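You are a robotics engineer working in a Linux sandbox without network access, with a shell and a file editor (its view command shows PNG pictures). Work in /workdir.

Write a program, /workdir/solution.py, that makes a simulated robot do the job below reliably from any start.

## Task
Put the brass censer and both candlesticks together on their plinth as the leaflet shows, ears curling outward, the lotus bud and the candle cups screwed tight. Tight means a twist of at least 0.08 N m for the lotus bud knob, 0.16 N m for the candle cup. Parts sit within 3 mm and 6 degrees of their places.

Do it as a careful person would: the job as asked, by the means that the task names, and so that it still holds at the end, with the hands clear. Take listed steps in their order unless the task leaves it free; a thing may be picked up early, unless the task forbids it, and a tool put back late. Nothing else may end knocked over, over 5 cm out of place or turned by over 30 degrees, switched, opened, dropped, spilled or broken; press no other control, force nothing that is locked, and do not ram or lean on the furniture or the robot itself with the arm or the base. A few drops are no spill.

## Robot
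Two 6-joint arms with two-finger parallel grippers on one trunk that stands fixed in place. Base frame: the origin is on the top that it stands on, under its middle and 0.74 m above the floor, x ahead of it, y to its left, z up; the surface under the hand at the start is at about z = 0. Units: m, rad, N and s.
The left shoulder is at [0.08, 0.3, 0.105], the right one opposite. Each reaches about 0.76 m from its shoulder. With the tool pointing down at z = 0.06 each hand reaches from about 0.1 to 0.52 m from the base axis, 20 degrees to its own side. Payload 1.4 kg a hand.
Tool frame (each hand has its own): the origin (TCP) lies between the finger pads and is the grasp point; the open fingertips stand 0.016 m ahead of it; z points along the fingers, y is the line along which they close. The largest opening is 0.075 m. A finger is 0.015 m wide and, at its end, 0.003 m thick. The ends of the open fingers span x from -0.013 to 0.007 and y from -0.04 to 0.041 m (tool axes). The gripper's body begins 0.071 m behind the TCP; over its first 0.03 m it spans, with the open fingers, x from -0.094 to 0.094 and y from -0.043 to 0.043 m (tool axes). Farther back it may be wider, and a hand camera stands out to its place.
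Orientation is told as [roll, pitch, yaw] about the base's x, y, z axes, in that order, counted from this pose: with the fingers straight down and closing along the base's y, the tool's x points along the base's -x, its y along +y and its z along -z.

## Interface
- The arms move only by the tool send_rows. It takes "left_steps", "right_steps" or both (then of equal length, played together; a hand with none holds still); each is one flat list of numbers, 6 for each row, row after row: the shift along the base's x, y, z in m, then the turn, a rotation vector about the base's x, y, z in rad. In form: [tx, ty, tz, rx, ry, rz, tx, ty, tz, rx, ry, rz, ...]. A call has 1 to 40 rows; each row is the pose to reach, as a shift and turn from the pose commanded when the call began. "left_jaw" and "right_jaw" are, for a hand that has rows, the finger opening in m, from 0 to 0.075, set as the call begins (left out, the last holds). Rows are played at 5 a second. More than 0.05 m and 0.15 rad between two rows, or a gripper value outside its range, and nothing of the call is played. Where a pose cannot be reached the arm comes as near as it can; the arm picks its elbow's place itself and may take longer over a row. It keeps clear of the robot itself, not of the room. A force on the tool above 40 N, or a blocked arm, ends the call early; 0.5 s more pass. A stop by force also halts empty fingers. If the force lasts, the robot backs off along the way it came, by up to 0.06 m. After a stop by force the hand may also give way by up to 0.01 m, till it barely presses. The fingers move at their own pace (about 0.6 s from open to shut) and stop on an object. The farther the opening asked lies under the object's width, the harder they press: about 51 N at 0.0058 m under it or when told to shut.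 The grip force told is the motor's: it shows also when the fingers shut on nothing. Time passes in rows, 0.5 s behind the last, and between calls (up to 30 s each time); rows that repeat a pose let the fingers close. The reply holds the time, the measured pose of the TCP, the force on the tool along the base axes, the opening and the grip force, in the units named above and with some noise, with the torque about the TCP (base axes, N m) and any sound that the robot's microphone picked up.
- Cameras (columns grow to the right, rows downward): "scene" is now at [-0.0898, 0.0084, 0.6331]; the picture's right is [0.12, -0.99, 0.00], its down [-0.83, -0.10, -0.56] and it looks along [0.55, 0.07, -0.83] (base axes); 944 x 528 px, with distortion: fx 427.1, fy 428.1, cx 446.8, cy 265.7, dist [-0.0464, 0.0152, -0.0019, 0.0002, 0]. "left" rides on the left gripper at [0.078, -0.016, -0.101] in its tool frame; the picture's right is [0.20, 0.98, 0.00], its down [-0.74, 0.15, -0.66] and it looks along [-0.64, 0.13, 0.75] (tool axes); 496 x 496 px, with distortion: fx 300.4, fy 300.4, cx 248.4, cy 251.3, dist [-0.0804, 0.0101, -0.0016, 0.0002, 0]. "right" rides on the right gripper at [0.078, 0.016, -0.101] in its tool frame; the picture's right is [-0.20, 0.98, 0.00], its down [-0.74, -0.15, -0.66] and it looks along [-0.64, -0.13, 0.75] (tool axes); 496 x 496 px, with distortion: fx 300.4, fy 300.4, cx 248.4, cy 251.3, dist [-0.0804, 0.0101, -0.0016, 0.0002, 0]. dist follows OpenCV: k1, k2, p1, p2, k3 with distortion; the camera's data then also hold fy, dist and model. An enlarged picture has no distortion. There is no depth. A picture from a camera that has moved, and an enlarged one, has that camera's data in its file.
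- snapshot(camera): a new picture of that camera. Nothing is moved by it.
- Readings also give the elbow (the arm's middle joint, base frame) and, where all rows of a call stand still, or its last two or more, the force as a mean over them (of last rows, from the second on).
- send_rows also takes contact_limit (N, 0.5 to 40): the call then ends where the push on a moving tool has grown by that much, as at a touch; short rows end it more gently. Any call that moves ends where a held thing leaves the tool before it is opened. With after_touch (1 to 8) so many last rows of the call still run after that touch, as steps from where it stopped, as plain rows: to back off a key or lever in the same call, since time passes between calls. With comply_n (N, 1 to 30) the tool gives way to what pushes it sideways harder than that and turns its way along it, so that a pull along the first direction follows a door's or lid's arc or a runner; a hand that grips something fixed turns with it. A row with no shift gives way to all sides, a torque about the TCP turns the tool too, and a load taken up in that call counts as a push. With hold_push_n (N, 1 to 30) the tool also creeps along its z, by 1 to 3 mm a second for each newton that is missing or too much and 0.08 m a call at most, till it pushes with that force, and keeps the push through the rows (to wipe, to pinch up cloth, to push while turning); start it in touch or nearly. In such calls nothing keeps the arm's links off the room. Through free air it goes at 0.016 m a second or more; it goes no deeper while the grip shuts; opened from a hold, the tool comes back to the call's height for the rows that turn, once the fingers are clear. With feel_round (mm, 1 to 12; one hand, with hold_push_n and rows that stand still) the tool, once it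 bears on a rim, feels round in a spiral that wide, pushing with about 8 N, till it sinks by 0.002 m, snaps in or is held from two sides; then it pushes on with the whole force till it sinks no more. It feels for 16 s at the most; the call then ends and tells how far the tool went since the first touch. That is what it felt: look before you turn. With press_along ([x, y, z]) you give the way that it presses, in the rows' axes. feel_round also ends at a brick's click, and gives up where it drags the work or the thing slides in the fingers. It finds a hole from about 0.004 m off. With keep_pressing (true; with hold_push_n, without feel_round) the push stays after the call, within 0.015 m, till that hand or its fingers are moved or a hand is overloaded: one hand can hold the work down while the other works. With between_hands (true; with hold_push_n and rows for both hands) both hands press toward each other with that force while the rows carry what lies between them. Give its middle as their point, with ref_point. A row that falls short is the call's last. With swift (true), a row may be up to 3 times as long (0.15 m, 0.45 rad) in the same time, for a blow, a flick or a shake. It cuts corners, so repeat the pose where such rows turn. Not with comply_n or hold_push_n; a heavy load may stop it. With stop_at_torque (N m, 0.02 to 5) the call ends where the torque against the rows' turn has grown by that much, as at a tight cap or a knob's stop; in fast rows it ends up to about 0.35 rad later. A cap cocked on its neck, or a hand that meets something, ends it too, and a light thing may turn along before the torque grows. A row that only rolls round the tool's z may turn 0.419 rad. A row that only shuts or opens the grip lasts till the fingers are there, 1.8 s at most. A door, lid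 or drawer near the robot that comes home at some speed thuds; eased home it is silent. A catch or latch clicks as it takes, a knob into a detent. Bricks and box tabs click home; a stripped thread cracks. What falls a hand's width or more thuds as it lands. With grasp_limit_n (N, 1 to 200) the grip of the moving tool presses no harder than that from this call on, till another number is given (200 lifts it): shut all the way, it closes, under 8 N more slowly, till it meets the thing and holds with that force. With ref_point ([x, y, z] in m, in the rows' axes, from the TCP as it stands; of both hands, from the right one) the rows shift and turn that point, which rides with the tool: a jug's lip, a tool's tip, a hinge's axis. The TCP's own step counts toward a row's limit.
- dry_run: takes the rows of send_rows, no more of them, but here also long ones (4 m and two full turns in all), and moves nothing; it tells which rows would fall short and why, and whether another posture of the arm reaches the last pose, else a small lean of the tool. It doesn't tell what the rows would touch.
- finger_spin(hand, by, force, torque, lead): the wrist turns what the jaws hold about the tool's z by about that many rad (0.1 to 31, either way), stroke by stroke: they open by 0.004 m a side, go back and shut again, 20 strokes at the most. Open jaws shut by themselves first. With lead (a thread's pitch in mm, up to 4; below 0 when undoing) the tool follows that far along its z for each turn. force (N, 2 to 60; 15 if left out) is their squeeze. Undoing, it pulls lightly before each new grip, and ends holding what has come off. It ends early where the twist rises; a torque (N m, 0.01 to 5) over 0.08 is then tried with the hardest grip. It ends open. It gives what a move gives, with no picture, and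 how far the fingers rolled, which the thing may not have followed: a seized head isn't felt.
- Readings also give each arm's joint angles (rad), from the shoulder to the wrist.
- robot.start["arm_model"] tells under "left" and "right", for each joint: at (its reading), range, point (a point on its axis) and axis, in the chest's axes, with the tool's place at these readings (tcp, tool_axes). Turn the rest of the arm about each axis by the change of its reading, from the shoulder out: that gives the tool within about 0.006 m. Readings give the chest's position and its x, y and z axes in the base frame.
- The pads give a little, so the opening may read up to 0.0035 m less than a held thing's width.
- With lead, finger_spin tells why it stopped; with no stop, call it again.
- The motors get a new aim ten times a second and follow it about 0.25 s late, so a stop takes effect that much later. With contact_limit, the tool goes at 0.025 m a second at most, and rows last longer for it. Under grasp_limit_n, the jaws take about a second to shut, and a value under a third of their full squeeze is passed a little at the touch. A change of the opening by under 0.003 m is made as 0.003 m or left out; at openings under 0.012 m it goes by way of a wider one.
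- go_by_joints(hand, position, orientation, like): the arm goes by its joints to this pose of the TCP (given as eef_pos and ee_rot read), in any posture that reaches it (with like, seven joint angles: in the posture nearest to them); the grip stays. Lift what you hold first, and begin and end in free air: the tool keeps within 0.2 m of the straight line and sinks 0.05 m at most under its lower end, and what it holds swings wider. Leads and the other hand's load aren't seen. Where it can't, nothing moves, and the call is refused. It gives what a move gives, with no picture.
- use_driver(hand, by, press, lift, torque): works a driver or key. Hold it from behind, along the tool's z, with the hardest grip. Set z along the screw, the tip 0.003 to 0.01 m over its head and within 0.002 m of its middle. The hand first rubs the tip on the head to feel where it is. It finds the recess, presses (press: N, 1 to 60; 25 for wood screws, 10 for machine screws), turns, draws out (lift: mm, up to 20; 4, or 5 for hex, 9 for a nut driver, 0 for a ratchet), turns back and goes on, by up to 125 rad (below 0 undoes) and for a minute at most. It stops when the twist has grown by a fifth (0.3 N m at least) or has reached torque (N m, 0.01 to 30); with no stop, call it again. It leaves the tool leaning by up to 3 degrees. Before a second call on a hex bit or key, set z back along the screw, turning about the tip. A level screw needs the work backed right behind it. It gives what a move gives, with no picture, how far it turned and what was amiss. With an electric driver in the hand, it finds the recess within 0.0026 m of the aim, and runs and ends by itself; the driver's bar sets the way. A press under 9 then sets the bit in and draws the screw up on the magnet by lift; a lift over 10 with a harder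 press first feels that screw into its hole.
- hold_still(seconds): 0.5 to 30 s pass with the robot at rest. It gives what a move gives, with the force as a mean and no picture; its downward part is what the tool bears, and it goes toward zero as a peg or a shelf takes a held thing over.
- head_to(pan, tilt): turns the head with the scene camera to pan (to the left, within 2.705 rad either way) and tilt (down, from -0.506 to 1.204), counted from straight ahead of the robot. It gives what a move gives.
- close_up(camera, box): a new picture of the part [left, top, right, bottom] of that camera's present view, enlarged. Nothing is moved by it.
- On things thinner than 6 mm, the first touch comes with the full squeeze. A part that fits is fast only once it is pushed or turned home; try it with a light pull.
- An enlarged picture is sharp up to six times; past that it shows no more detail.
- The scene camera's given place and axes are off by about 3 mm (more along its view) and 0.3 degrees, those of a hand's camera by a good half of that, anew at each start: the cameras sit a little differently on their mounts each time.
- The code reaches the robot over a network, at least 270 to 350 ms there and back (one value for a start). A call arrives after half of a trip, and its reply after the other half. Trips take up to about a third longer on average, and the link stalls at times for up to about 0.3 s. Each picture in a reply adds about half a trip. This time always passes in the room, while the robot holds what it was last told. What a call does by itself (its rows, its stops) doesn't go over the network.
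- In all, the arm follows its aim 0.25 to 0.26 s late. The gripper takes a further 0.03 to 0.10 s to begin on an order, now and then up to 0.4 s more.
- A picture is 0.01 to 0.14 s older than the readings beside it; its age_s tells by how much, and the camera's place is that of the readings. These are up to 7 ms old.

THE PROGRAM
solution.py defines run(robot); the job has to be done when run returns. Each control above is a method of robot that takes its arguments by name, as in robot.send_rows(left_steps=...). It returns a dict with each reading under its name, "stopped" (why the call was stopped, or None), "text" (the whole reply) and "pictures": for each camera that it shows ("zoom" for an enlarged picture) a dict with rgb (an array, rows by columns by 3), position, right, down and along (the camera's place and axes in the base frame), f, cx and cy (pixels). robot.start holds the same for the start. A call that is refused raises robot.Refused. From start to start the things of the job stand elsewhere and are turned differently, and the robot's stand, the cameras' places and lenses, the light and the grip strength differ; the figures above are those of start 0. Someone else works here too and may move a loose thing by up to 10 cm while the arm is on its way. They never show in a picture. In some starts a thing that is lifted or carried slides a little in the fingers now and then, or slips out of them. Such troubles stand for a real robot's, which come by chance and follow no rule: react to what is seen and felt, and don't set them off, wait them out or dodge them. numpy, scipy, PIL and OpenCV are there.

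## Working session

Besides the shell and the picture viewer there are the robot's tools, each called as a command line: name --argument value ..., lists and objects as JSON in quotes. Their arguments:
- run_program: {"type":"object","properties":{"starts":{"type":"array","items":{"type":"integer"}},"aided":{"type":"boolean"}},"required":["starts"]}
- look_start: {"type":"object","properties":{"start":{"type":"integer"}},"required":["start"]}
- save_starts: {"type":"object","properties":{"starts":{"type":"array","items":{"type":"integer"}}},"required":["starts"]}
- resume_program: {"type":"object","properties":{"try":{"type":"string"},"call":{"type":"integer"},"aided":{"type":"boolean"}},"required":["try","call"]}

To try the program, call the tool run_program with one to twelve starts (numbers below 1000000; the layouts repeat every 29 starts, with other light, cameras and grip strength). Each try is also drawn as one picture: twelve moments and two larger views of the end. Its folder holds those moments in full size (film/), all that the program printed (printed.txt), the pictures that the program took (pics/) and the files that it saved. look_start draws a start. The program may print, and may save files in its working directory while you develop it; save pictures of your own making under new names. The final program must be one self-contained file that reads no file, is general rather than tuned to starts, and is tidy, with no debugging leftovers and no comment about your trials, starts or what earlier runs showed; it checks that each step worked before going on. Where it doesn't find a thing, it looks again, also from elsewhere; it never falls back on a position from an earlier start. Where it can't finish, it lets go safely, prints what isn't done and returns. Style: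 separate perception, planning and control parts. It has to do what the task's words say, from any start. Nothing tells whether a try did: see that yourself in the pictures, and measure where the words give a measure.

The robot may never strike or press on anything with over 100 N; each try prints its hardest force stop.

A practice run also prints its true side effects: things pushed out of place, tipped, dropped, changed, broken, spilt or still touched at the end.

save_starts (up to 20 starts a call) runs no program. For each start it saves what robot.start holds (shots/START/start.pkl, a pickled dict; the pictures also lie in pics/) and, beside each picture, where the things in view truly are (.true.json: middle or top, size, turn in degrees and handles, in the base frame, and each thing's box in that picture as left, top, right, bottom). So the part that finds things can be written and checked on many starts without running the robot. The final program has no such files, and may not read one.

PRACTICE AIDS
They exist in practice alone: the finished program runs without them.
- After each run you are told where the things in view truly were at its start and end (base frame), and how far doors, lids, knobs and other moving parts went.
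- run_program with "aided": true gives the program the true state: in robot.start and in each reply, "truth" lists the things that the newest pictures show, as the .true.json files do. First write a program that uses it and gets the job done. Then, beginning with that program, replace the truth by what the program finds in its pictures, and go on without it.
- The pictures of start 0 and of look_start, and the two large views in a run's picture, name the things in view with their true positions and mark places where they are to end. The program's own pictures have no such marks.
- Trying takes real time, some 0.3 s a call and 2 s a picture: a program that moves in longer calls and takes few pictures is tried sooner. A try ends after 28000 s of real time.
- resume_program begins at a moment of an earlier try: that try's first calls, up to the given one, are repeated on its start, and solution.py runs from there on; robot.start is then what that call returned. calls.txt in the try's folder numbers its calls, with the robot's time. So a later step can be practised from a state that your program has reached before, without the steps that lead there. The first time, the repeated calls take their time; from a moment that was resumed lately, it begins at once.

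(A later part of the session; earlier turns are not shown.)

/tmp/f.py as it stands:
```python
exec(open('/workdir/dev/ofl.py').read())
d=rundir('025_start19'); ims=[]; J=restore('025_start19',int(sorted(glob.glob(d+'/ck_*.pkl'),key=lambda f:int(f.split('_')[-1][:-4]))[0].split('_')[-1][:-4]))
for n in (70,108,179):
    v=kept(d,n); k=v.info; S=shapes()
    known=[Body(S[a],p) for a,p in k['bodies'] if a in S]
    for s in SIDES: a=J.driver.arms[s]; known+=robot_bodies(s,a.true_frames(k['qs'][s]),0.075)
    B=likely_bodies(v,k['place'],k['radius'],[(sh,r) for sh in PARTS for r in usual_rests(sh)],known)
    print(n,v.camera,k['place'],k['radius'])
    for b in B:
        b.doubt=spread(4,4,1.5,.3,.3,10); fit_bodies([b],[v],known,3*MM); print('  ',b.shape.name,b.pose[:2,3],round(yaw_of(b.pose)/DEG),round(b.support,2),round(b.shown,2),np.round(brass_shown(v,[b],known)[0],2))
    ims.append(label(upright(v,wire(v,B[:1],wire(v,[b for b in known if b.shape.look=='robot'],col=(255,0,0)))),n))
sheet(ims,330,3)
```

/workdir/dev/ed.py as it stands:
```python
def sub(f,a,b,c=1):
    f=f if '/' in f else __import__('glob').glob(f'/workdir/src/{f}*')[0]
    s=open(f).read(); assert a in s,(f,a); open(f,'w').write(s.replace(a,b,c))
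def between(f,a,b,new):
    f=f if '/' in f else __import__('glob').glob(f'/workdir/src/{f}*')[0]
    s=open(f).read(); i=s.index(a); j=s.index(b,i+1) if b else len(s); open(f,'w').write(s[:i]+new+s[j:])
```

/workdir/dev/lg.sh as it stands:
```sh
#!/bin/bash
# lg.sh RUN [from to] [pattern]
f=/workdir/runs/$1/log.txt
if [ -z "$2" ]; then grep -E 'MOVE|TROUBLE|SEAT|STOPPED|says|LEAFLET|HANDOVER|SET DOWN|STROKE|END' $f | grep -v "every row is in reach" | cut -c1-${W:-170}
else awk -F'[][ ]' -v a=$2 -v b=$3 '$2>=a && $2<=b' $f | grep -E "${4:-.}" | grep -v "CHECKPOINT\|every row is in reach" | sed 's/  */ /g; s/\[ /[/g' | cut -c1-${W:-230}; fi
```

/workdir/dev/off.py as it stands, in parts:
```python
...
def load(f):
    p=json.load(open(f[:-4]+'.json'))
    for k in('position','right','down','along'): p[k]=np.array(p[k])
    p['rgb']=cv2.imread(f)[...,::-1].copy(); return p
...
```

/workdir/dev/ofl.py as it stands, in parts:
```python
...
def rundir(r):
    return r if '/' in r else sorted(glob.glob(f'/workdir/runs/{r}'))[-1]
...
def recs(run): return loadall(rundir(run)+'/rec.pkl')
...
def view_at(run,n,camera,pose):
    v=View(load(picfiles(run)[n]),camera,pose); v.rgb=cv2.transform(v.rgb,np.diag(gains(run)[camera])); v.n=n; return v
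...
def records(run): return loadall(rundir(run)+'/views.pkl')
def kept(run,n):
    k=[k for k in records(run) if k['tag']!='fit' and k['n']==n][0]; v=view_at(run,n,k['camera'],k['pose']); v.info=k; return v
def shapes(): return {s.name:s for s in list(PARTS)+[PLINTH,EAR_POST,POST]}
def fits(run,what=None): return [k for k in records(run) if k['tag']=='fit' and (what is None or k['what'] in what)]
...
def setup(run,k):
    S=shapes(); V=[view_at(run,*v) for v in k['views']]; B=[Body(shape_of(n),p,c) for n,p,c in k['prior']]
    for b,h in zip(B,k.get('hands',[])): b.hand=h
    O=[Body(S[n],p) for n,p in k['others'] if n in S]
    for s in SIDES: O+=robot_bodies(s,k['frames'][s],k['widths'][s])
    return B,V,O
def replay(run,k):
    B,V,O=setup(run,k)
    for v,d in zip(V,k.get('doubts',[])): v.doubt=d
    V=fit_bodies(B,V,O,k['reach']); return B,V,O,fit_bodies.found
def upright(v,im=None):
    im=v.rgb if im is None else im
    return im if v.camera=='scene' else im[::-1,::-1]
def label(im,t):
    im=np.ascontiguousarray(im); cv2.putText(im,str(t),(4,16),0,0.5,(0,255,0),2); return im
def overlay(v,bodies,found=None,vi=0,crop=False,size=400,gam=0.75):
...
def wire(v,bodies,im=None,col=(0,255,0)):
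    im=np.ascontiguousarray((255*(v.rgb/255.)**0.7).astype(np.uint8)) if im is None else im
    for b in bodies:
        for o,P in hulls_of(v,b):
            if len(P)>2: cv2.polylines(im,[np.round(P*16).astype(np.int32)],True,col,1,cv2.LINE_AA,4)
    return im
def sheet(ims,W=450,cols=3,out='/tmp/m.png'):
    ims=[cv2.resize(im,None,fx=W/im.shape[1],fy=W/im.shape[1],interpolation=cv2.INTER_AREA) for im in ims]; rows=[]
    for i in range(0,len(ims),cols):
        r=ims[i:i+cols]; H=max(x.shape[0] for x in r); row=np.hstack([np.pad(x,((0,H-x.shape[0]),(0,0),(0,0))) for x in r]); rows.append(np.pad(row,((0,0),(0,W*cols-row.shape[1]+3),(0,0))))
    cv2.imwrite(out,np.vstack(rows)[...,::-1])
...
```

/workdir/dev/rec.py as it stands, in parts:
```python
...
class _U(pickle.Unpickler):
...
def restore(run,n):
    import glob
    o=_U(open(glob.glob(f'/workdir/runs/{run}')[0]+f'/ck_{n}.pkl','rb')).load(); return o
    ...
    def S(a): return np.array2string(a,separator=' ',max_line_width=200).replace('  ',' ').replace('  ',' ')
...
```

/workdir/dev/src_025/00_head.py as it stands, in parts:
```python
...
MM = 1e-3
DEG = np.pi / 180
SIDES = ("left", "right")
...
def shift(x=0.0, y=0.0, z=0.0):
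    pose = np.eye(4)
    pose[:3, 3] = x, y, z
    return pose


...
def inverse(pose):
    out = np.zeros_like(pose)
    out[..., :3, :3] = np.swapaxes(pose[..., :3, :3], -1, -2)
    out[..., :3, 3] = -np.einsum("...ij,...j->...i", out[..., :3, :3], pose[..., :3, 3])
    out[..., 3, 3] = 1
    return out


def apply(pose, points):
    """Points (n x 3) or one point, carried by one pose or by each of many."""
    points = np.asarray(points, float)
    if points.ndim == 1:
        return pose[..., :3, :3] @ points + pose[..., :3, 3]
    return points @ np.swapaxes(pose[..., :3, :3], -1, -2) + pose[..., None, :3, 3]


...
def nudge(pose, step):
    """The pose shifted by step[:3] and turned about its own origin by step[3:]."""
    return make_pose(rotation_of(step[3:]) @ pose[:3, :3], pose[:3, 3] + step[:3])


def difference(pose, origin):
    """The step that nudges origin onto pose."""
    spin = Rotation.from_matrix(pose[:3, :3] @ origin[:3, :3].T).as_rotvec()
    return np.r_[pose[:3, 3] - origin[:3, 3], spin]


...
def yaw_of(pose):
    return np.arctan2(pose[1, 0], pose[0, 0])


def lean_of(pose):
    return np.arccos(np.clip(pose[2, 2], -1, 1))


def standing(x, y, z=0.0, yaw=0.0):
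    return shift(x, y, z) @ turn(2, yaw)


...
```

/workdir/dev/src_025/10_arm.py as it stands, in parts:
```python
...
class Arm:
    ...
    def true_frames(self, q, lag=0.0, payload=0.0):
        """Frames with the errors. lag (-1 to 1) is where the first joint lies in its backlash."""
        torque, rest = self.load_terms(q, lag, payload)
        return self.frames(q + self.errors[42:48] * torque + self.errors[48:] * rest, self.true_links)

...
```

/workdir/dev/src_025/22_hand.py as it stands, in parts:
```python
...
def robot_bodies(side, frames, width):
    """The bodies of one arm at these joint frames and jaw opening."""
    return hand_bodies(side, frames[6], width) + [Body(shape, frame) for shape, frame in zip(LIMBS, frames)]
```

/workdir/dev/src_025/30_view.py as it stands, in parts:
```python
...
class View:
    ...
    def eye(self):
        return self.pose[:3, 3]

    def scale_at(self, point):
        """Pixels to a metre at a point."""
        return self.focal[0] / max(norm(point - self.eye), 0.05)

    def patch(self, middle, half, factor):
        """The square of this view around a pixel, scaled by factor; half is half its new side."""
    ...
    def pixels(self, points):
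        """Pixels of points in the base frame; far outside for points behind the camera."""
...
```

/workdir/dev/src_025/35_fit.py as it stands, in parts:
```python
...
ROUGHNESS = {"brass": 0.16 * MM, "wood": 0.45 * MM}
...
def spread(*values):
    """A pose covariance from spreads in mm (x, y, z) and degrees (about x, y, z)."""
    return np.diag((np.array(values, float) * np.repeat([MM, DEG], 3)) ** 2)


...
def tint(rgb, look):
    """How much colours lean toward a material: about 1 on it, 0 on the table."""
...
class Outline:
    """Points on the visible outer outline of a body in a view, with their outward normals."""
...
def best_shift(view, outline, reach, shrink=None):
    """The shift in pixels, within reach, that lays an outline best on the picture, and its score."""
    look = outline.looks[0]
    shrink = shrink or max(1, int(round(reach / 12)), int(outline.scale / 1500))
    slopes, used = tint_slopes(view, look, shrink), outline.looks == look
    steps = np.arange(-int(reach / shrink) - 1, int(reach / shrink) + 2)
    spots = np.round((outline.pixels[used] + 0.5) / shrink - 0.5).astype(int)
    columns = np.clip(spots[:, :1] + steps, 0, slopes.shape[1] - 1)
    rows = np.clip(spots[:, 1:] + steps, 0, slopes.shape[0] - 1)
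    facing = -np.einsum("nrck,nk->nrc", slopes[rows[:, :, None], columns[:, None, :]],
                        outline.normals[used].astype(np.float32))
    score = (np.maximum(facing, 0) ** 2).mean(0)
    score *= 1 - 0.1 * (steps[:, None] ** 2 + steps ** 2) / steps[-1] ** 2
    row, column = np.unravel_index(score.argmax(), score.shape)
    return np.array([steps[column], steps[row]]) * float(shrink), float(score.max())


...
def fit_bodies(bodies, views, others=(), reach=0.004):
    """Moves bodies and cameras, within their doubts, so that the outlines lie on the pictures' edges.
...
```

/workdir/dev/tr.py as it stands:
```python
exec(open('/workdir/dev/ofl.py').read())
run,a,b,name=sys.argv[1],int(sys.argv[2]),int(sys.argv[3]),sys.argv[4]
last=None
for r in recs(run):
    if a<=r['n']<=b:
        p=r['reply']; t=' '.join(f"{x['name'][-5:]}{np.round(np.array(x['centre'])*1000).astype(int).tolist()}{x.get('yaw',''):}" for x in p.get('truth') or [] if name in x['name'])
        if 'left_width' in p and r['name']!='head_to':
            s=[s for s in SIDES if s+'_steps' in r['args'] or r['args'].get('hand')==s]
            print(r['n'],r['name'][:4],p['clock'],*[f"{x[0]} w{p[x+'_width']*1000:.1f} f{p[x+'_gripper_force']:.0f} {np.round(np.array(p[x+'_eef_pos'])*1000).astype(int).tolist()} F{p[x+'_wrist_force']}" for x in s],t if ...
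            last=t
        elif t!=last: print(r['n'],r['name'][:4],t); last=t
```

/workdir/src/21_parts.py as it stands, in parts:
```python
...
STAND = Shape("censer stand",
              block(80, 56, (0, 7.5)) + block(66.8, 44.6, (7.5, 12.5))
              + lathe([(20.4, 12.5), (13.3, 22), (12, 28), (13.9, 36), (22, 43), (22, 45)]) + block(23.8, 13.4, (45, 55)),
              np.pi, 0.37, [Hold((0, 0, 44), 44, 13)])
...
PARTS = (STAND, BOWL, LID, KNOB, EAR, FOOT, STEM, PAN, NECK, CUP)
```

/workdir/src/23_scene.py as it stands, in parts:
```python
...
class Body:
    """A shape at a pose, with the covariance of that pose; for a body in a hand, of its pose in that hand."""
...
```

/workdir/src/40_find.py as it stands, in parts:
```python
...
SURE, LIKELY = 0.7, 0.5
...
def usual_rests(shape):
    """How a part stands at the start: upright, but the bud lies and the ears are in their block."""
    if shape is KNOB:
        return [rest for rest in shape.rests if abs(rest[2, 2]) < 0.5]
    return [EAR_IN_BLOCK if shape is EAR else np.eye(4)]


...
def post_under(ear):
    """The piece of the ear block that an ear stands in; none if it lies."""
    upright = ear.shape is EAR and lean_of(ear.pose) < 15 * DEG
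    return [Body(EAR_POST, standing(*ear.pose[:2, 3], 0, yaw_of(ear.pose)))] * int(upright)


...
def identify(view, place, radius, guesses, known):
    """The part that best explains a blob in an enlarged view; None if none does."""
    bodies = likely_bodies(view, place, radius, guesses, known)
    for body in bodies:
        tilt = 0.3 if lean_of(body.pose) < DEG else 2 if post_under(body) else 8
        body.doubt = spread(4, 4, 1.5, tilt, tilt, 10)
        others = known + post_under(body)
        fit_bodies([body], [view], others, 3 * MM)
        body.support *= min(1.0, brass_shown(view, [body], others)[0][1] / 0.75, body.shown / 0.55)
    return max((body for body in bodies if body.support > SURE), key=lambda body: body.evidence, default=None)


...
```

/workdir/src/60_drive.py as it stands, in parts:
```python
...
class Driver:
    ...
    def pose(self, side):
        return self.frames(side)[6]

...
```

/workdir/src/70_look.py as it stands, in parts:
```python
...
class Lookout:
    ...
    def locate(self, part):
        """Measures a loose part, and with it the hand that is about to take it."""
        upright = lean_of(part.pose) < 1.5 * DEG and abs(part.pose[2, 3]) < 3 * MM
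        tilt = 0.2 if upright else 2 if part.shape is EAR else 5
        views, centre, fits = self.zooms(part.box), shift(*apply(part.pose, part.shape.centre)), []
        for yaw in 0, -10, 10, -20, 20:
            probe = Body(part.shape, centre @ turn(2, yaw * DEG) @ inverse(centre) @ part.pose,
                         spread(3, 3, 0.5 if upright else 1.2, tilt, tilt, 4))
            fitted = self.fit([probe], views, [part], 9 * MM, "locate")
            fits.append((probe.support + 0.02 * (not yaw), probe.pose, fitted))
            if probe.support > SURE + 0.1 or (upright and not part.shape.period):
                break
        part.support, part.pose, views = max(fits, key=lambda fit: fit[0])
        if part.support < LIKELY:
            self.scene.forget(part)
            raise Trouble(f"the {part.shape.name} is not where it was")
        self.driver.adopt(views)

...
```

View /tmp/m.png

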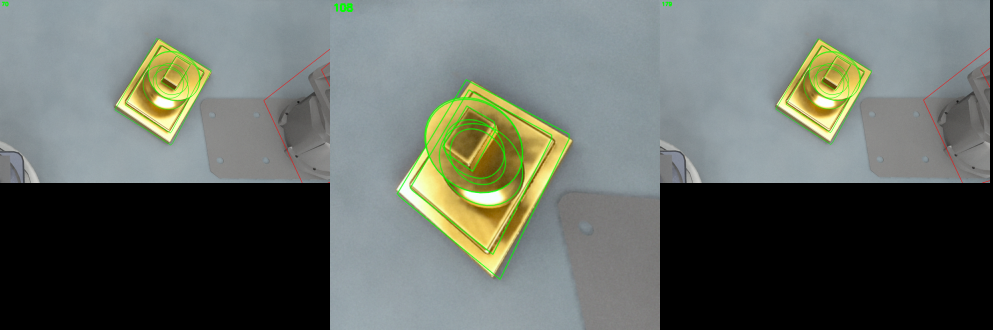

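```bash
cd /workdir && cat >> /tmp/f.py <<'EOF'
print([t for t in json.load(open(glob.glob('/workdir/shots/19/pics/*scene*.true.json')[0])) if 'stand' in str(t)] if glob.glob('/workdir/shots/19/pics/*scene*.true.json') else [t for r in recs(d)[:75] for t in r['reply'].get('truth') or [] if 'stand' in t['name']][:1])
ims=[]
for n in (70,108):
    v=kept(d,n)
    for db in (spread(4,4,1.5,.3,.3,10),spread(4,4,8,.3,.3,10),spread(4,4,2,5,5,10)):
        b=Body(STAND,standing(0.1026,-0.1696,0,146*DEG),db); V=fit_bodies([b],[v],[],3*MM); print(n,b.pose[:3,3],round(yaw_of(b.pose)/DEG,1),round(lean_of(b.pose)/DEG,1),round(b.support,2))
        if db[2,2]<3e-6: ims.append(overlay(V[0],[b],fit_bodies.found,0,True,450))
sheet(ims,450,2)
EOF
python3 /tmp/f.py | tail -7 | cut -c1-400; grep -E "level|cal " runs/025_start19/log.txt | cut -c1-400
```

```text
[]
70 [ 0.1031 -0.1696 -0.0004] 143.3 0.0 0.85
70 [ 0.1039 -0.1702 -0.0028] 143.3 0.1 0.85
70 [ 0.1032 -0.1696 -0.0007] 143.4 0.5 0.85
108 [ 0.1049 -0.1679 -0.0018] 143.6 0.2 0.83
108 [ 0.1054 -0.1678 -0.0038] 143.6 0.2 0.84
108 [ 0.105  -0.1679 -0.0026] 143.5 0.7 0.85
[65 109s] cal [342 376 341 389 232  95  31 105  95  19  57  87 145 136 175  34  31 248 160 239 242 173 275  63 220 208  85 244 198]
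[166 301s] level [ 0.   0.  -0.7 -0.  -0.   0. ] rest [-1.7  1.7  1.6  0.4 -0.7 -5.5  1.2 -0.4  0.1  0.3 -0.3] [3.1 2.3 1.2 2.8 1.1 2.3 3.4 1.5 1.4 1.4 3.3]
```

View /tmp/m.png

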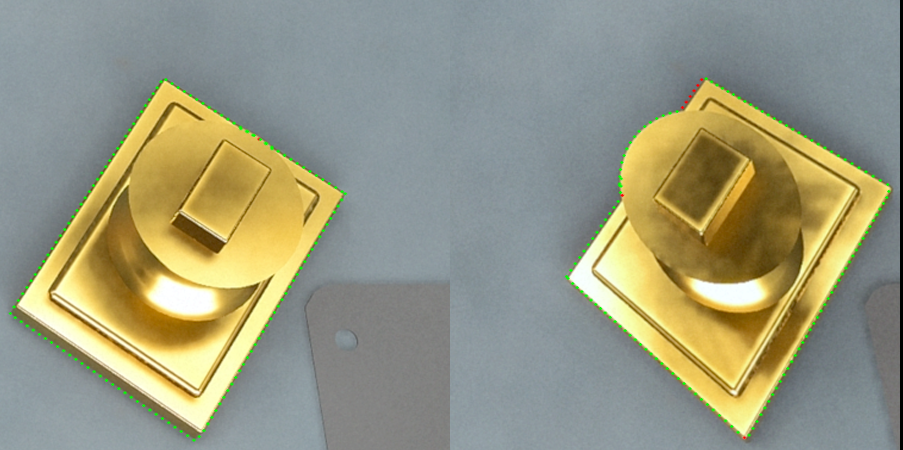

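```bash
cd /workdir && python3 - <<'EOF'
exec(open('/workdir/dev/ed.py').read())
sub('40','''        body.doubt = spread(4, 4, 1.5, tilt, tilt, 10)
        others = known + post_under(body)
        fit_bodies([body], [view], others, 3 * MM)
''','''        others, centre = known + post_under(body), shift(*body.shape.centre)
        start = body.pose @ centre
        for _ in range(3):
            before, body.pose, body.doubt = body.support, start @ inverse(centre), spread(4, 4, 1.5, tilt, tilt, 10)
            fit_bodies([body], [view], others, 3 * MM)
            start = nudge(start, difference(body.pose @ centre, start) * [1, 1, 0, 0, 0, 1])
            if not max(before, 0.3) + 0.03 < body.support < SURE + 0.1:
                break
''')
sub('70',"for yaw in 0, -10, 10, -20, 20:","for yaw in 0, -7, 7, -14, 14, -21, 21:")
EOF
cat > /tmp/f2.py <<'EOF'
exec(open('/workdir/dev/ofl.py').read())
import collections
for d in sorted(glob.glob('/workdir/runs/025_start*'))[int(sys.argv[1])::2]:
  f=sorted(glob.glob(d+'/ck_*.pkl'),key=lambda f:int(f.split('_')[-1][:-4]))[0]; J=restore(os.path.basename(d),int(f.split('_')[-1][:-4])); C=collections.Counter()
  for k in records(d):
    if k['tag']!='blob': continue
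    v=view_at(d,k['n'],k['camera'],k['pose']); S=shapes()
    known=[Body(S[a],p) for a,p in k['bodies'] if a in S]
    for s in SIDES: a=J.driver.arms[s]; known+=robot_bodies(s,a.true_frames(k['qs'][s]),0.075)
    b=identify(v,k['place'],k['radius'],[(sh,r) for sh in PARTS for r in usual_rests(sh)],known)
    old=k['post'][0][0] if k['post'] else None; new=b and b.shape.name; C[old==new]+=1
    if old!=new and not (old and lean_of(k['post'][0][1])>0.3 and old!='lotus bud'): print(d[-7:],k['n'],k['camera'],k['place'].round(2),old,'->',new,b and round(b.support,2))
  print(d[-7:],dict(C))
EOF
export OMP_NUM_THREADS=1 OPENBLAS_NUM_THREADS=1; python3 /tmp/f2.py 0 >/tmp/a.txt & python3 /tmp/f2.py 1 > /tmp/b.txt; wait; cat /tmp/a.txt /tmp/b.txt; W=170 dev/lg.sh 025_start2 1095 1260 | grep -v " grip \|settle\|scan" | head -60
```

```text
_start1 {True: 22, False: 1}
start11 {True: 18}
start19 70 scene [ 0.1  -0.17  0.02] None -> censer stand 0.85
start19 86 scene [ 0.1  -0.16  0.02] None -> censer stand 0.88
start19 106 scene [ 0.1  -0.17  0.02] None -> censer stand 0.88
start19 108 right [ 0.1  -0.17  0.02] None -> censer stand 0.84
start19 119 scene [ 0.1  -0.16  0.02] None -> censer stand 0.88
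start19 123 scene [ 0.1  -0.17  0.02] None -> censer stand 0.88
start19 139 scene [ 0.1  -0.16  0.02] None -> censer stand 0.87
start19 155 scene [ 0.1  -0.16  0.02] None -> censer stand 0.88
start19 159 scene [ 0.1  -0.16  0.02] None -> censer stand 0.88
start19 179 scene [ 0.1  -0.17  0.02] None -> censer stand 0.86
start19 184 scene [ 0.1  -0.17  0.02] None -> censer stand 0.87
start19 203 scene [ 0.1  -0.17  0.02] None -> censer stand 0.87
start19 208 scene [ 0.1  -0.16  0.02] None -> censer stand 0.86
start19 247 scene [ 0.09 -0.16  0.02] None -> censer stand 0.87
start19 263 scene [ 0.1  -0.17  0.02] None -> censer stand 0.85
start19 268 scene [ 0.1  -0.16  0.02] None -> censer stand 0.87
start19 284 scene [ 0.1  -0.17  0.02] None -> censer stand 0.83
start19 314 scene [ 0.1  -0.17  0.02] None -> censer stand 0.85
start19 334 scene [ 0.1  -0.16  0.02] None -> censer stand 0.88
start19 351 scene [ 0.1  -0.17  0.02] None -> censer stand 0.85
start19 356 scene [ 0.1  -0.16  0.02] None -> censer stand 0.87
start19 359 scene [ 0.1  -0.17  0.02] None -> censer stand 0.86
start19 364 scene [ 0.1  -0.16  0.02] None -> censer stand 0.87
start19 389 scene [ 0.1  -0.17  0.02] None -> censer stand 0.87
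start19 394 scene [ 0.1  -0.17  0.02] None -> censer stand 0.87
start19 398 scene [ 0.1  -0.16  0.02] None -> censer stand 0.87
start19 402 scene [ 0.09 -0.16  0.02] None -> censer stand 0.87
start19 413 scene [ 0.1  -0.17  0.02] None -> censer stand 0.84
start19 433 scene [ 0.1  -0.16  0.02] None -> censer stand 0.84
start19 443 scene [ 0.1  -0.17  0.02] None -> censer stand 0.85
start19 448 scene [ 0.1  -0.16  0.02] None -> censer stand 0.87
start19 451 scene [ 0.1  -0.17  0.02] None -> censer stand 0.85
start19 456 scene [ 0.1  -0.16  0.02] None -> censer stand 0.88
start19 492 scene [ 0.1  -0.17  0.02] None -> censer stand 0.88
start19 494 right [ 0.1  -0.18  0.02] None -> censer stand 0.81
start19 498 scene [ 0.1  -0.17  0.02] None -> censer stand 0.87
start19 {True: 27, False: 36}
start21 71 scene [0.4  0.12 0.02] None -> censer stand 0.8
start21 {True: 19, False: 1}
start33 {True: 24, False: 1}
start10 613 left [ 0.46 -0.09  0.02] None -> lotus bud 0.71
start10 {True: 19, False: 1}
start13 {True: 28}
_start2 1363 scene [0.18 0.06 0.02] censer stand -> None None
_start2 {True: 22, False: 1}
start27 81 scene [ 0.19 -0.1   0.02] None -> censer ear 0.85
start27 {True: 22, False: 1}
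start35 69 scene [0.11 0.01 0.02] None -> censer stand 0.84
start35 82 scene [0.32 0.55 0.02] candle cup -> lotus bud 0.71
start35 {True: 17, False: 3}
[1097 2016s] locate e cup [0.3 -0.1 -0.1 0. 0.1 -0.1] 0.78 157:0.69,183:0.86 ERR[-1.4 1.2 -0.1] cam[-0.9 -0.4 -0.3]
[1100 2020s] at grasp [-0.8 0.9 -1.3 0.2 0.2 0.2]
[1101 2022s] shut 0.0328 59.3
[1102 2024s] lifted [-1.2 0.7 -7. 0.4 0.5 0. ] 0.0328
[1109 2036s] watch right [0.08 -0.18 -0.01]
[1118 2050s] miss [-0.1 -0.5 4.1 -0.2 -0.2 0.1] 0.0328
[1119 2053s] home [2.4 0.8 4.3 0.6 -1.7 -0.2] [-0.6, 1.7, 5.3]
[1122 2053s] depth [2.5 9.1 0.5] 0.5
[1129 2059s] miss [-0.1 -1.5 2.8 -0.6 0.7 -0.4] 0.0328
[1134 2064s] miss [1.3 0.1 3.4 0.2 -0.5 -0.2] 0.0328
[1138 2066s] miss [0.3 -0. 3.3 -0.7 0.3 -0.1] 0.0328
[1139 2070s] home [1.6 0.8 4.9 0.6 -1.6 0. ] [-2.1, 0.0, 6.1]
[1142 2070s] depth [1.3 9.9 1.3] 1.3
[1152 2086s] miss [-0.3 0. 2.4 -0.3 0.2 -0.1] 0.0328
[1153 2090s] home [2. 1.4 4. 0.7 -2.2 0.2] [-0.7, -1.2, 5.7]
[1156 2090s] depth [1. 9.5 5.5] 5.5
[1162 2103s] miss [0.4 0. 4.8 0. -0.2 0.2] 0.0328
[1163 2106s] home [-2.3 -0.7 0.8 0.1 -0.5 0. ] [0.5, -1.5, 4.6]
[1166 2106s] depth [3.4 5.5 0.3] 0.3
[1172 2120s] miss [1.4 1.3 4.2 0.4 -1.3 -0. ] 0.0328
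[1176 2123s] miss [0.6 -0.5 3.4 0.1 0.2 -0. ] 0.0328
[1177 2126s] home [1.8 0.4 5.1 0.3 -1.7 -0.1] [-1.1, 0.8, 6.3]
[1180 2126s] depth [1.8 9.9 0.4] 0.4
[1187 2141s] miss [-0.4 0.9 2.7 -0.2 0.2 0.2] 0.0326
[1191 2151s] miss [0.3 0.1 4.4 -0.4 0.1 0.6] 0.0326
[1192 2162s] home [0.9 0.4 5.1 0.6 -1.6 -0.2] [-1.7, 1.4, 3.0]
[1195 2162s] depth [2.3 9.7 1.3] 1.3
[1196 2165s] TROUBLE the candle cup does not go into its seat
[1201 2176s] watch right [0.03 -0.17 -0.01]
[1211 2199s] miss [0.8 0.2 2.7 -0.5 -0.1 -0. ] 0.0326
[1216 2203s] miss [0.3 -0.5 3.2 -0.8 -0. 0.1] 0.0326
[1217 2206s] home [0.7 1.2 5.4 -0.1 -2. 0.1] [-1.7, 0.2, 5.3]
[1220 2206s] depth [2.1 9.7 1.1] 1.1
[1229 2215s] miss [0.8 1.3 3.4 0.1 0. 0.1] 0.0328
[1234 2220s] miss [0. -0.1 3.6 -0.5 -0.3 -0.1] 0.0328
[1235 2223s] home [0.5 1.9 4.9 0.2 -2. 0.4] [-0.8, 0.0, 6.1]
[1238 2223s] depth [2.9 9.7 2.2] 2.2
[1245 2230s] miss [-0.9 -0.4 3.2 -2.1 2.7 0.1] 0.0328
[1250 2236s] miss [1.1 0.8 3.1 0.2 0.2 0.1] 0.0328
[1258 2244s] miss [1.7 -0.2 3.4 -0.3 -0.5 -0.3] 0.0328
```

```bash
cd /workdir && cat > /tmp/g.py <<'EOF'
exec(open('/workdir/dev/ofl.py').read())
d=rundir('025_start2'); ims=[]
for n in (1118,1166):
    k=[k for k in fits(d,['grip']) if k['n']==n][0]; B,V,O,found=replay(d,k)
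    for i,v in enumerate(V):
        P=v.pixels(apply(B[1].pose,[[0,0,0]]))[0]; w=v.patch(P,165,330/(0.11*v.scale_at(B[1].pose[:3,3])))
        ims.append(label(np.ascontiguousarray(upright(w,wire(w,B[1:],wire(w,B[:1]),col=(255,0,0)))),f'{v.n} {v.camera}'))
sheet(ims,330,3)
EOF
python3 /tmp/g.py; W=220 dev/lg.sh 025_start2 1110 1166 | grep " grip " | awk '!s[$1]++' | cut -c1-230; python3 dev/tr.py 025_start2 1163 1166 cup | tail -3 | cut -c1-250
```

```text
[1113 2044s] grip e cup [1.3 -0.3 -0.8 -0. -0.7 -0.1] 0.71 106:0.74,115:0.79,122:0.60 | stack [-0.1 -0.2 0. 0.1 -0. -0. ] 0.61 92:0.81,90:0.78,121:0.32 cam[1. -0.1 -1. ] cam[0. 0.4 -0.1]
[1118 2050s] grip e cup [0.2 -0. -0. -0. -0. 0. ] 0.74 74:0.71,91:0.80,109:0.72 | stack [0.1 0. 0.2 0. 0. 0. ] 0.57 92:0.78,80:0.71,121:0.31 cam[0.2 0.2 -0.1] cam[0. 0.4 -0. ]
[1122 2053s] grip e cup [-1.3 -0.7 0.6 -0.1 2. 0. ] 0.71 78:0.74,90:0.80,98:0.61 | stack [-0.1 0.2 0.1 0. 0. 0.1] 0.58 82:0.83,82:0.72,117:0.31 cam[-0.1 -0.2 0.1] cam[0.1 0.3 0. ]
[1129 2059s] grip e cup [-1.8 -1. 0.4 -0.7 2.8 -0. ] 0.72 74:0.76,89:0.81,107:0.63 | stack [0.4 0.2 0.2 0.1 0. -0. ] 0.57 94:0.78,78:0.70,121:0.31 cam[-0.2 -0.2 0.3] cam[0. 0.1 0. ]
[1134 2064s] grip e cup [-1.5 -0.3 0.2 -0.4 2.6 0. ] 0.70 76:0.72,95:0.78,108:0.63 | stack [-0.1 -0.1 0.1 0.1 0. -0. ] 0.58 96:0.79,77:0.73,123:0.33 cam[-0.1 0.1 0.1] cam[0. 0. 0.1]
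[1138 2066s] grip e cup [-1.6 -0.5 0.4 -0.8 3. -0. ] 0.73 76:0.71,97:0.82,110:0.68 | stack [0.2 -0.2 0.1 0. 0. -0. ] 0.58 95:0.79,80:0.70,121:0.34 cam[-0. 0.2 0.3] cam[-0. 0.1 0. ]
[1142 2070s] grip e cup [-1.6 -0.5 -0.4 -0.3 2.7 -0. ] 0.66 74:0.57,94:0.78,103:0.60 | stack [0.1 0.1 0.1 0. 0. 0.1] 0.60 84:0.84,76:0.73,116:0.34 cam[-0.1 0.1 -0. ] cam[-0. 0. 0.]
[1152 2086s] grip e cup [0.8 0.3 0.3 -0.2 0.1 0. ] 0.73 71:0.62,93:0.82,109:0.71 | stack [0.4 0. 0.1 0. 0. 0. ] 0.60 91:0.84,73:0.74,121:0.35 cam[0.4 0.4 0.1] cam[-0. 0. -0.]
[1156 2090s] grip e cup [-1.5 -0.3 0.1 -0.3 2.3 0. ] 0.64 70:0.65,100:0.68,94:0.59 | stack [-0. 0.2 0.1 0. 0. -0.1] 0.61 87:0.85,72:0.77,112:0.32 cam[-0.2 -0.2 -0. ] cam[-0. 0.1 0. ]
[1162 2103s] grip e cup [0.4 0.3 0.6 -0. -0. 0. ] 0.71 29:0.48,113:0.77,106:0.71 | stack [0.2 -0.2 0.2 0. 0. -0.1] 0.62 110:0.81,62:0.81,119:0.35 cam[-0.1 0.2 0. ] cam[-0. 0.1 0. ]
[1166 2106s] grip e cup [0.2 -0.1 0.4 -0.4 0.5 0. ] 0.69 16:0.14,97:0.77,95:0.70 | stack [0.1 0.7 0.1 0.1 0. -0.1] 0.61 112:0.78,68:0.86,114:0.29 cam[-0.1 0.2 0. ] cam[-0. 0. -0.]
1163 send 2106.0 l w32.8 f59 [190, 340, 189] F[0.5, -1.5, 4.6] e cup[451, 376, 177]-144.0
```

View /tmp/m.png

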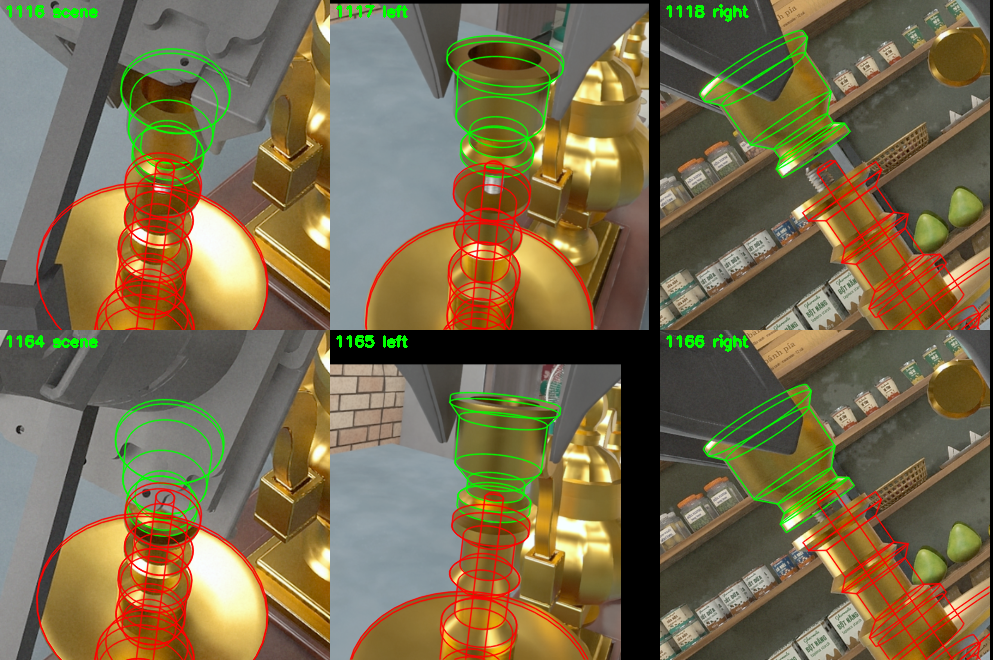

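```bash
cd /workdir && cat > /tmp/g.py <<'EOF'
exec(open('/workdir/dev/ofl.py').read())
d=rundir('025_start2')
for n in (1113,1118,1166):
  k=[k for k in fits(d,['grip']) if k['n']==n][0]
  for reach,sp in ((4,(1,1,.2,.1,.1,1)),(9,(1,1,.2,.1,.1,1)),(9,(3,3,.5,.1,.1,1)),(9,(3,3,.5,1,1,1))):
    B,V,O=setup(d,k)
    for v,dd in zip(V,k['doubts']): v.doubt=dd
    B[1].doubt=spread(*sp); P=[b.pose for b in B]; W=fit_bodies(B,V,O,reach*MM); F=fit_bodies.found
    print(n,reach,sp[0],sp[3],[(np.round(difference(b.pose,p)/np.repeat([MM,DEG],3),1),[round(float(F[q][1].mean()),2) for q in F if q[1]==i]) for i,(b,p) in enumerate(zip(B,P))][1],round(B[0].support,2),[(difference(w.pose,v.pose)[:3]/MM).round(1) for v,w in zip(V,W)][1:])
print(k['prior'][1][1][:3,3])
T=[(r['n'],t['name'],t['centre']) for r in recs(d) for t in r['reply'].get('truth') or [] if 'foot' in t['name'] and t['centre'][0]<0.3 and r['n']>200]
last=None
for t in T:
    if t[1:]!=last: print(t)
    last=t[1:]
EOF
python3 /tmp/g.py | sed 's/array//g; s/  */ /g' | head -30; grep -E "inspect|SEAT" runs/025_start2/log.txt | awk -F'[][ ]' '$2>640 && $2<1100' | grep -v SEAT | awk '!s[$1]++' | sed 's/.*\(^\[[0-9]*\).*inspect \(.....\).*| stack/\1 \2/' | cut -c1-140 | head -14
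```

```text
1113 4 1 0.1 (([-0.1, -0.2, 0. , 0.1, -0. , -0. ]), [0.81, 0.78, 0.32]) 0.71 [([ 1. , -0.1, -1. ]), ([ 0. , 0.4, -0.1])]
1113 9 1 0.1 (([-0.2, -0.3, 0. , 0.1, -0. , -0. ]), [0.81, 0.79, 0.3]) 0.71 [([ 1.1, -0. , -1.1]), ([ 0.1, 0.6, -0.1])]
1113 9 3 0.1 (([-0.4, -0.4, 0.3, 0.1, -0. , -0. ]), [0.82, 0.8, 0.29]) 0.71 [([ 1. , -0.1, -1. ]), ([ 0.1, 0.5, -0.1])]
1113 9 3 1 (([-0.6, -0.9, 0.3, 0.9, -0.2, -0. ]), [0.83, 0.84, 0.31]) 0.71 [([ 1. , -0.3, -1.3]), ([ 0.1, 0.2, -0.1])]
1118 4 1 0.1 (([0.1, 0. , 0.2, 0. , 0. , 0. ]), [0.78, 0.71, 0.31]) 0.74 [([ 0.2, 0.2, -0.1]), ([ 0. , 0.4, -0. ])]
1118 9 1 0.1 (([0.1, 0.1, 0.1, 0. , 0. , 0. ]), [0.79, 0.68, 0.32]) 0.75 [([ 0.2, 0.2, -0. ]), ([0. , 0.4, 0. ])]
1118 9 3 0.1 (([-0.1, -0.1, 0.6, 0. , 0. , 0. ]), [0.79, 0.73, 0.32]) 0.75 [([ 0.2, 0.2, -0. ]), ([0. , 0.4, 0. ])]
1118 9 3 1 (([ 0.1, -0.5, 0.4, 0.8, 0.3, -0. ]), [0.74, 0.76, 0.33]) 0.74 [([0.1, 0. , 0.2]), ([ 0.1, 0. , -0. ])]
1166 4 1 0.1 (([ 0.1, 0.7, 0.1, 0.1, 0. , -0.1]), [0.78, 0.86, 0.29]) 0.69 [([-0.1, 0.2, 0. ]), ([-0., 0., -0.])]
1166 9 1 0.1 (([ 0. , 0.6, 0.1, 0.1, 0. , -0.1]), [0.78, 0.86, 0.3]) 0.7 [([-0. , 0.2, 0. ]), ([-0., 0., -0.])]
1166 9 3 0.1 (([-0.1, 0.6, 0.5, 0. , 0. , -0.1]), [0.77, 0.85, 0.3]) 0.7 [([-0. , 0.3, 0.1]), ([-0., -0., 0.])]
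1166 9 3 1 (([ 0.1, 0.5, 0.3, 0.2, 0.3, -0. ]), [0.79, 0.84, 0.31]) 0.7 [([-0. , 0.2, 0.2]), ([-0., -0., 0.])]
[0.1934 0.3461 0.1685]
(206, 'candlestick foot', [0.294, 0.267, 0.157])
(209, 'candlestick foot', [0.19, 0.345, 0.123])
(210, 'candlestick foot', [0.189, 0.345, 0.124])
(214, 'candlestick foot', [0.189, 0.344, 0.106])
(215, 'candlestick foot', [0.189, 0.345, 0.102])
(216, 'candlestick foot', [0.189, 0.344, 0.102])
(217, 'candlestick foot', [0.189, 0.344, 0.101])
(221, 'candlestick foot', [0.19, 0.344, 0.094])
(232, 'candlestick foot', [0.191, 0.344, 0.094])
(758, 'candlestick foot', [0.191, 0.345, 0.094])
(759, 'candlestick foot', [0.19, 0.346, 0.094])
(760, 'candlestick foot', [0.19, 0.345, 0.094])
(1139, 'candlestick foot', [0.191, 0.345, 0.094])
(1300, 'candlestick foot', [0.191, 0.346, 0.095])
(1304, 'candlestick foot', [0.189, 0.346, 0.094])
(1481, 'candlestick foot', [0.19, 0.347, 0.094])
(1482, 'candlestick foot', [0.19, 0.346, 0.094])
[687  stem [ 0.2 -0.8 0. -0.1 -0.1 -0. ] 0.68 11:0.87,72:0.64,12:0.77  cam[ 0.2 -1.5 -0.5] cam[-0. -0.1 0. ]
[766  stem [-0.2 1.9 0.1 0. -0. -0. ] 0.65 65:0.50,72:0.79  cam[ 0.1 0.3 -1.1]
[803 p pan [ 0.3 -0. 0.1 0.1 0.1 -0. ] 0.75 40:0.60,97:0.78,98:0.78  cam[ 0.2 0.9 -0.4] cam[ 1. -1.3 -1.3]
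[841 p pan [ 0.8 0.5 -0.1 0. 0. 0. ] 0.82 53:0.81,104:0.84,45:0.81  cam[ 0.1 -0. -0.5] cam[-0.3 -0.2 -0.1]
[895  neck [ 0.1 0.5 0.3 -0. -0. -0.1] 0.75 128:0.82,99:0.77,142:0.68  cam[ 0.6 0.1 -0. ] cam[ 0.1 -1.4 -0. ]
[933  neck [ 0.5 0.4 0.2 -0. 0. 0.1] 0.62 86:0.79,74:0.79,142:0.42  cam[0.5 0.6 0.2] cam[ 0.3 -1. -0.4]
[978 e cup [-0.7 -0.3 0.1 0. -0.1 -0. ] 0.73 131:0.79,88:0.79,76:0.57  cam[-0.7 0.1 -0.4] cam[0.1 0.3 0.1]
[986 e cup [ 0.6 0.5 0.1 0. -0. -0. ] 0.70 122:0.78,80:0.76,94:0.53  cam[ 0.7 -0.5 -0.7] cam[ 0.4 -0.4 -0.2]
[1016 e cup [ 0.6 0.1 0.2 0.1 -0. -0.1] 0.80 109:0.79,82:0.78,83:0.82  cam[0.6 0.5 0.3] cam[ 0.1 0.2 -0.1]
[1044 e cup [ 0.5 0.1 0.2 0. -0. -0. ] 0.81 103:0.83,81:0.79,77:0.81  cam[0.8 0.3 0.2] cam[ 0. 0.3 -0. ]
[1056 e cup [-0.1 0.3 0.1 0. -0. -0.1] 0.83 130:0.81,110:0.83,75:0.85  cam[ 1.1 -0.6 -0.9] cam[ 1.2 -0.3 -1. ]
[1089 e cup [-0.1 1.1 0. 0. -0. 0. ] 0.83 134:0.80,107:0.86,75:0.86  cam[ 1. -0.5 0. ] cam[-0.1 0. 0. ]
```

```bash
cd /workdir && cat > /tmp/g.py <<'EOF'
exec(open('/workdir/dev/ofl.py').read())
d=rundir('025_start2'); ims=[]
k=[k for k in fits(d,['grip']) if k['n']==1113][0]
B,V,O=setup(d,k)
for v,dd in zip(V,k['doubts']):
    print(v.camera,v.eye.round(3),np.sqrt(np.diag(dd))/np.repeat([MM,DEG],3))
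    for b in B:
        o=Outline(v,b,[x for x in B if x is not b]+O); print('   ',b.shape.name,len(o),round(o.scale),[(np.round(m/o.scale/MM,1),round(s,2)) for m,s in (best_shift(v,o,r*MM*o.scale) for r in (4,9))])
v=V[2]; ims=[overlay(v,B,None,0,False,480),np.dstack([(upright(v,np.minimum(tint(v.rgb,'brass'),1))*255).astype(np.uint8)]*3)]
sheet(ims,480,2)
EOF
python3 /tmp/g.py | sed 's/array//g; s/  */ /g'
```

```text
scene [-0.109 0.063 0.651] [0.3 0.3 0.3 0.03 0.03 0.03]
 candle cup 106 3688 [(([1.1, 0. ]), 0.63), (([1.6, 0. ]), 0.66)]
 stack 94 3208 [(([0., 0.]), 0.8), (([0., 0.]), 0.8)]
left [0.085 0.283 0.277] [1.1 1.1 1.1 0.2 0.2 0.2]
 candle cup 117 3911 [(([0. , 0.5]), 0.79), (([0. , 0.8]), 0.82)]
 stack 91 2497 [(([2.4, 0.8]), 0.52), (([1.6, 0.8]), 0.67)]
right [0.239 0.023 0.157] [1.1 1.1 1.1 0.2 0.2 0.2]
 candle cup 119 3723 [(([0. , 0.5]), 0.37), (([0. , 0.8]), 0.39)]
 stack 122 3702 [(([-4.3, -4.3]), 0.0), (([-9.7, -9.7]), 0.0)]
```

View /tmp/m.png

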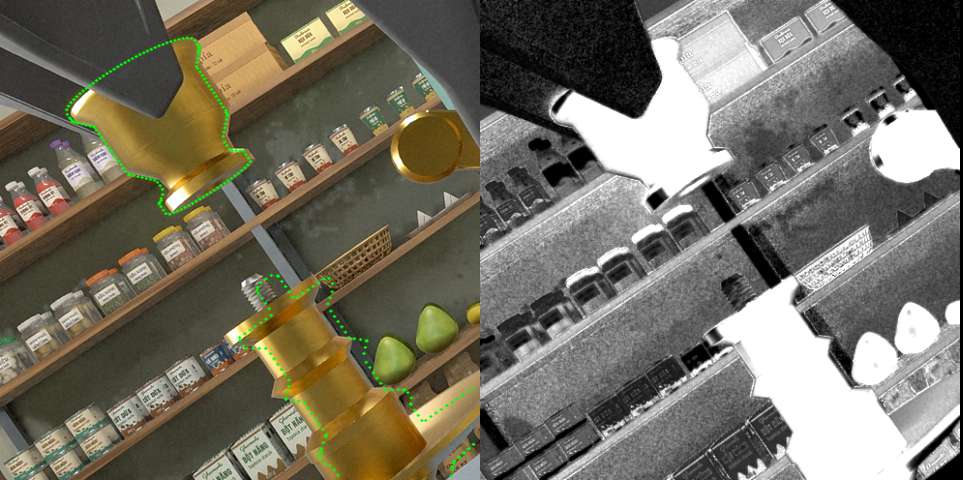

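```bash
cd /workdir && python3 - <<'EOF'
exec(open('/workdir/dev/ed.py').read())
sub('35','''    look = outline.looks[0]
''','''    look = max(ROUGHNESS, key=lambda look: (outline.looks == look).sum())
''')
sub('35','''    score = (np.maximum(facing, 0) ** 2).mean(0)
''','''    score = (np.maximum(facing, 0) ** 2).sum(0) / max(len(facing), 8)
''')
EOF
cat > /tmp/g.py <<'EOF'
exec(open('/workdir/dev/ofl.py').read())
d=rundir('025_start2')
for n in (1113,1118,1166):
  k=[k for k in fits(d,['grip']) if k['n']==n][0]
  for reach,sp in ((4,(1,1,.2,.1,.1,1)),(6,(1,1,.2,.1,.1,1)),(9,(3,3,.5,.1,.1,1))):
    B,V,O=setup(d,k)
    for v,dd in zip(V,k['doubts']): v.doubt=dd
    B[1].doubt=spread(*sp); P=[b.pose for b in B]; W=fit_bodies(B,V,O,reach*MM); F=fit_bodies.found
    print(n,reach,sp[0],sp[3],[(np.round(difference(b.pose,p)/np.repeat([MM,DEG],3),1)[:3],[round(float(F[q][1].mean()),2) for q in F if q[1]==i]) for i,(b,p) in enumerate(zip(B,P))],[(difference(w.pose,v.pose)[:3]/MM).round(1) for v,w in zip(V,W)])
EOF
python3 /tmp/g.py | sed 's/array//g; s/  */ /g'; W=150 dev/lg.sh 025_start1 360 425 | grep -v " grip \|settle\|scan\|CHECK" | head -30
```

```text
1113 4 1 0.1 [(([ 2.3, 0.9, -2.6]), [0.75, 0.8, 0.55]), (([-0.7, -0.1, 0.1]), [0.83, 0.83, 0.65])] [([-0.2, 0.1, 0. ]), ([ 1.8, 0.8, -2.2]), ([ 1. , -1.5, -1.8])]
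1113 6 1 0.1 [(([ 2.3, 0.9, -2.6]), [0.75, 0.8, 0.55]), (([-0.7, -0.1, 0.1]), [0.83, 0.83, 0.65])] [([-0.2, 0.1, 0. ]), ([ 1.8, 0.8, -2.2]), ([ 1. , -1.5, -1.8])]
1113 9 3 0.1 [(([ 1.9, 0.5, -2. ]), [0.76, 0.8, 0.53]), (([-1.1, -0.4, 0.7]), [0.82, 0.83, 0.64])] [([-0.2, 0.1, -0. ]), ([ 1.4, 0.5, -1.6]), ([ 0.8, -1.2, -1.5])]
1118 4 1 0.1 [(([ 0.7, 0.6, -0.7]), [0.68, 0.8, 0.71]), (([-1. , -0.5, 0.6]), [0.78, 0.79, 0.45])] [([-0.2, -0.1, -0.1]), ([ 0.2, 0.5, -0.2]), ([ 0.4, 0.4, -0.4])]
1118 6 1 0.1 [(([ 0.7, 0.6, -0.6]), [0.69, 0.8, 0.71]), (([-1. , -0.5, 0.6]), [0.78, 0.79, 0.44])] [([-0.2, -0.1, -0.1]), ([ 0.2, 0.4, -0.2]), ([ 0.4, 0.4, -0.3])]
1118 9 3 0.1 [(([ 0.5, 0.4, -0.2]), [0.68, 0.8, 0.72]), (([-1.8, -1. , 1.9]), [0.77, 0.78, 0.57])] [([-0.2, -0. , -0.1]), ([0.1, 0.3, 0.3]), ([ 0.3, 0.1, -0.2])]
1166 4 1 0.1 [(([0.1, 0.1, 0.2]), [0.11, 0.78, 0.65]), (([-1.7, -0.1, 0.6]), [0.76, 0.84, 0.4])] [([-0.1, -0.2, -0.1]), ([-0.3, 0.4, -0. ]), ([ 0.1, 0. , -0. ])]
1166 6 1 0.1 [(([0.1, 0.1, 0.2]), [0.11, 0.78, 0.65]), (([-1.7, -0.1, 0.6]), [0.76, 0.84, 0.4])] [([-0.1, -0.2, -0.1]), ([-0.3, 0.4, -0. ]), ([ 0.1, 0. , -0. ])]
1166 9 3 0.1 [(([0.2, 0.2, 0.5]), [0.11, 0.76, 0.72]), (([-2.4, -0.6, 1.8]), [0.77, 0.86, 0.58])] [([-0.1, -0.2, -0.1]), ([-0.1, 0.4, 0.2]), ([ 0., -0., -0.])]
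[362 502s] miss [-0.2 0.6 3.2 0.5 -0.1 0. ] 0.0557
[363 506s] home [2.5 1.4 2.5 0.5 -1.1 -0. ] [0.1, -0.4, 3.9]
[366 506s] depth [1.7 2.8 1.2] 1.2
[372 512s] inspect r lid [-1.1 0.5 0.1 -0.1 -0.2 -0.1] 0.75 115:0.86,94:0.62 ERR[0.9 -0.8 0.1] | stack [-0.9 0. 0. -0. -0. 0. ] 0.68 94:0.72,84:0.75,2
[372 512s] inspect r lid [-1.4 0.5 0.3 0.3 0.6 -0.1] 0.76 112:0.87,92:0.63 ERR[0.8 -0.9 0.3] | stack [-1. -0. 0. -0. -0. 0.] 0.68 94:0.73,84:0.75,274:
[372 512s] SEAT censer lid [0.5 0.1 0.2] 0.2
[372 512s] MOVE lotus bud [0.178 -0.528 0.011] right 0 60 1.2 (True, array([0.282, -0.155, 0.168]))
[379 534s] locate s bud [1.4 0.4 0.3 -1.8 -0.8 -1. ] 0.83 205:0.83 ERR[1.8 0.6 0.2] cam[-0.2 -0.1 -0.2]
[382 539s] at grasp [-0.9 -0.4 0.2 0. 0.1 0. ]
[383 541s] shut 0.0233 54.8
[384 543s] lifted [0.1 1.7 -2.3 0.2 0.1 -0. ] 0.0233
[386 543s] SET DOWN [0.126 0.077 0.01 ]
[386 543s] TROUBLE the right arm has no clear way
[386 543s] SET DOWN [0.118 0.073 0.01 ]
[386 543s] TROUBLE the right arm has no clear way
[390 543s] plinth linth [2.9 1.2 -0. 0. 0. -0.1] 0.89 84:0.89,80:0.89,125:0.89 ERR[-0.1 -0.8 3.5]
[396 568s] SET DOWN [0.126 0.077 0.01 ]
[396 568s] TROUBLE the right arm has no clear way
[400 568s] plinth linth [6.6 1.8 -0. 0. 0. -0.2] 0.89 83:0.89,71:0.89,118:0.88 ERR[-0.4 -0.2 3.5]
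[406 586s] SET DOWN [0.126 0.077 0.01 ]
[414 609s] home [0.8 0.6 2.5 0.1 -0.3 -0.2] [1.3, 1.5, 5.0]
[419 614s] locate s bud [2.5 0.5 -0.2 -1.9 -0.2 2.6] 0.84 13:0.89,207:0.84 ERR[-0.2 -1.1 2. ] cam[-0.4 0.2 0.3]
[419 614s] MOVE lotus bud [0.129 0.078 0.013] left 0 60 3.7 (True, array([0.282, -0.155, 0.168]))
[420 622s] TROUBLE the left arm has no clear way
[420 622s] MOVE lotus bud [0.129 0.078 0.013] right 0 38 1.4 (False, array([0.43, -0.12, 0. ]))
```

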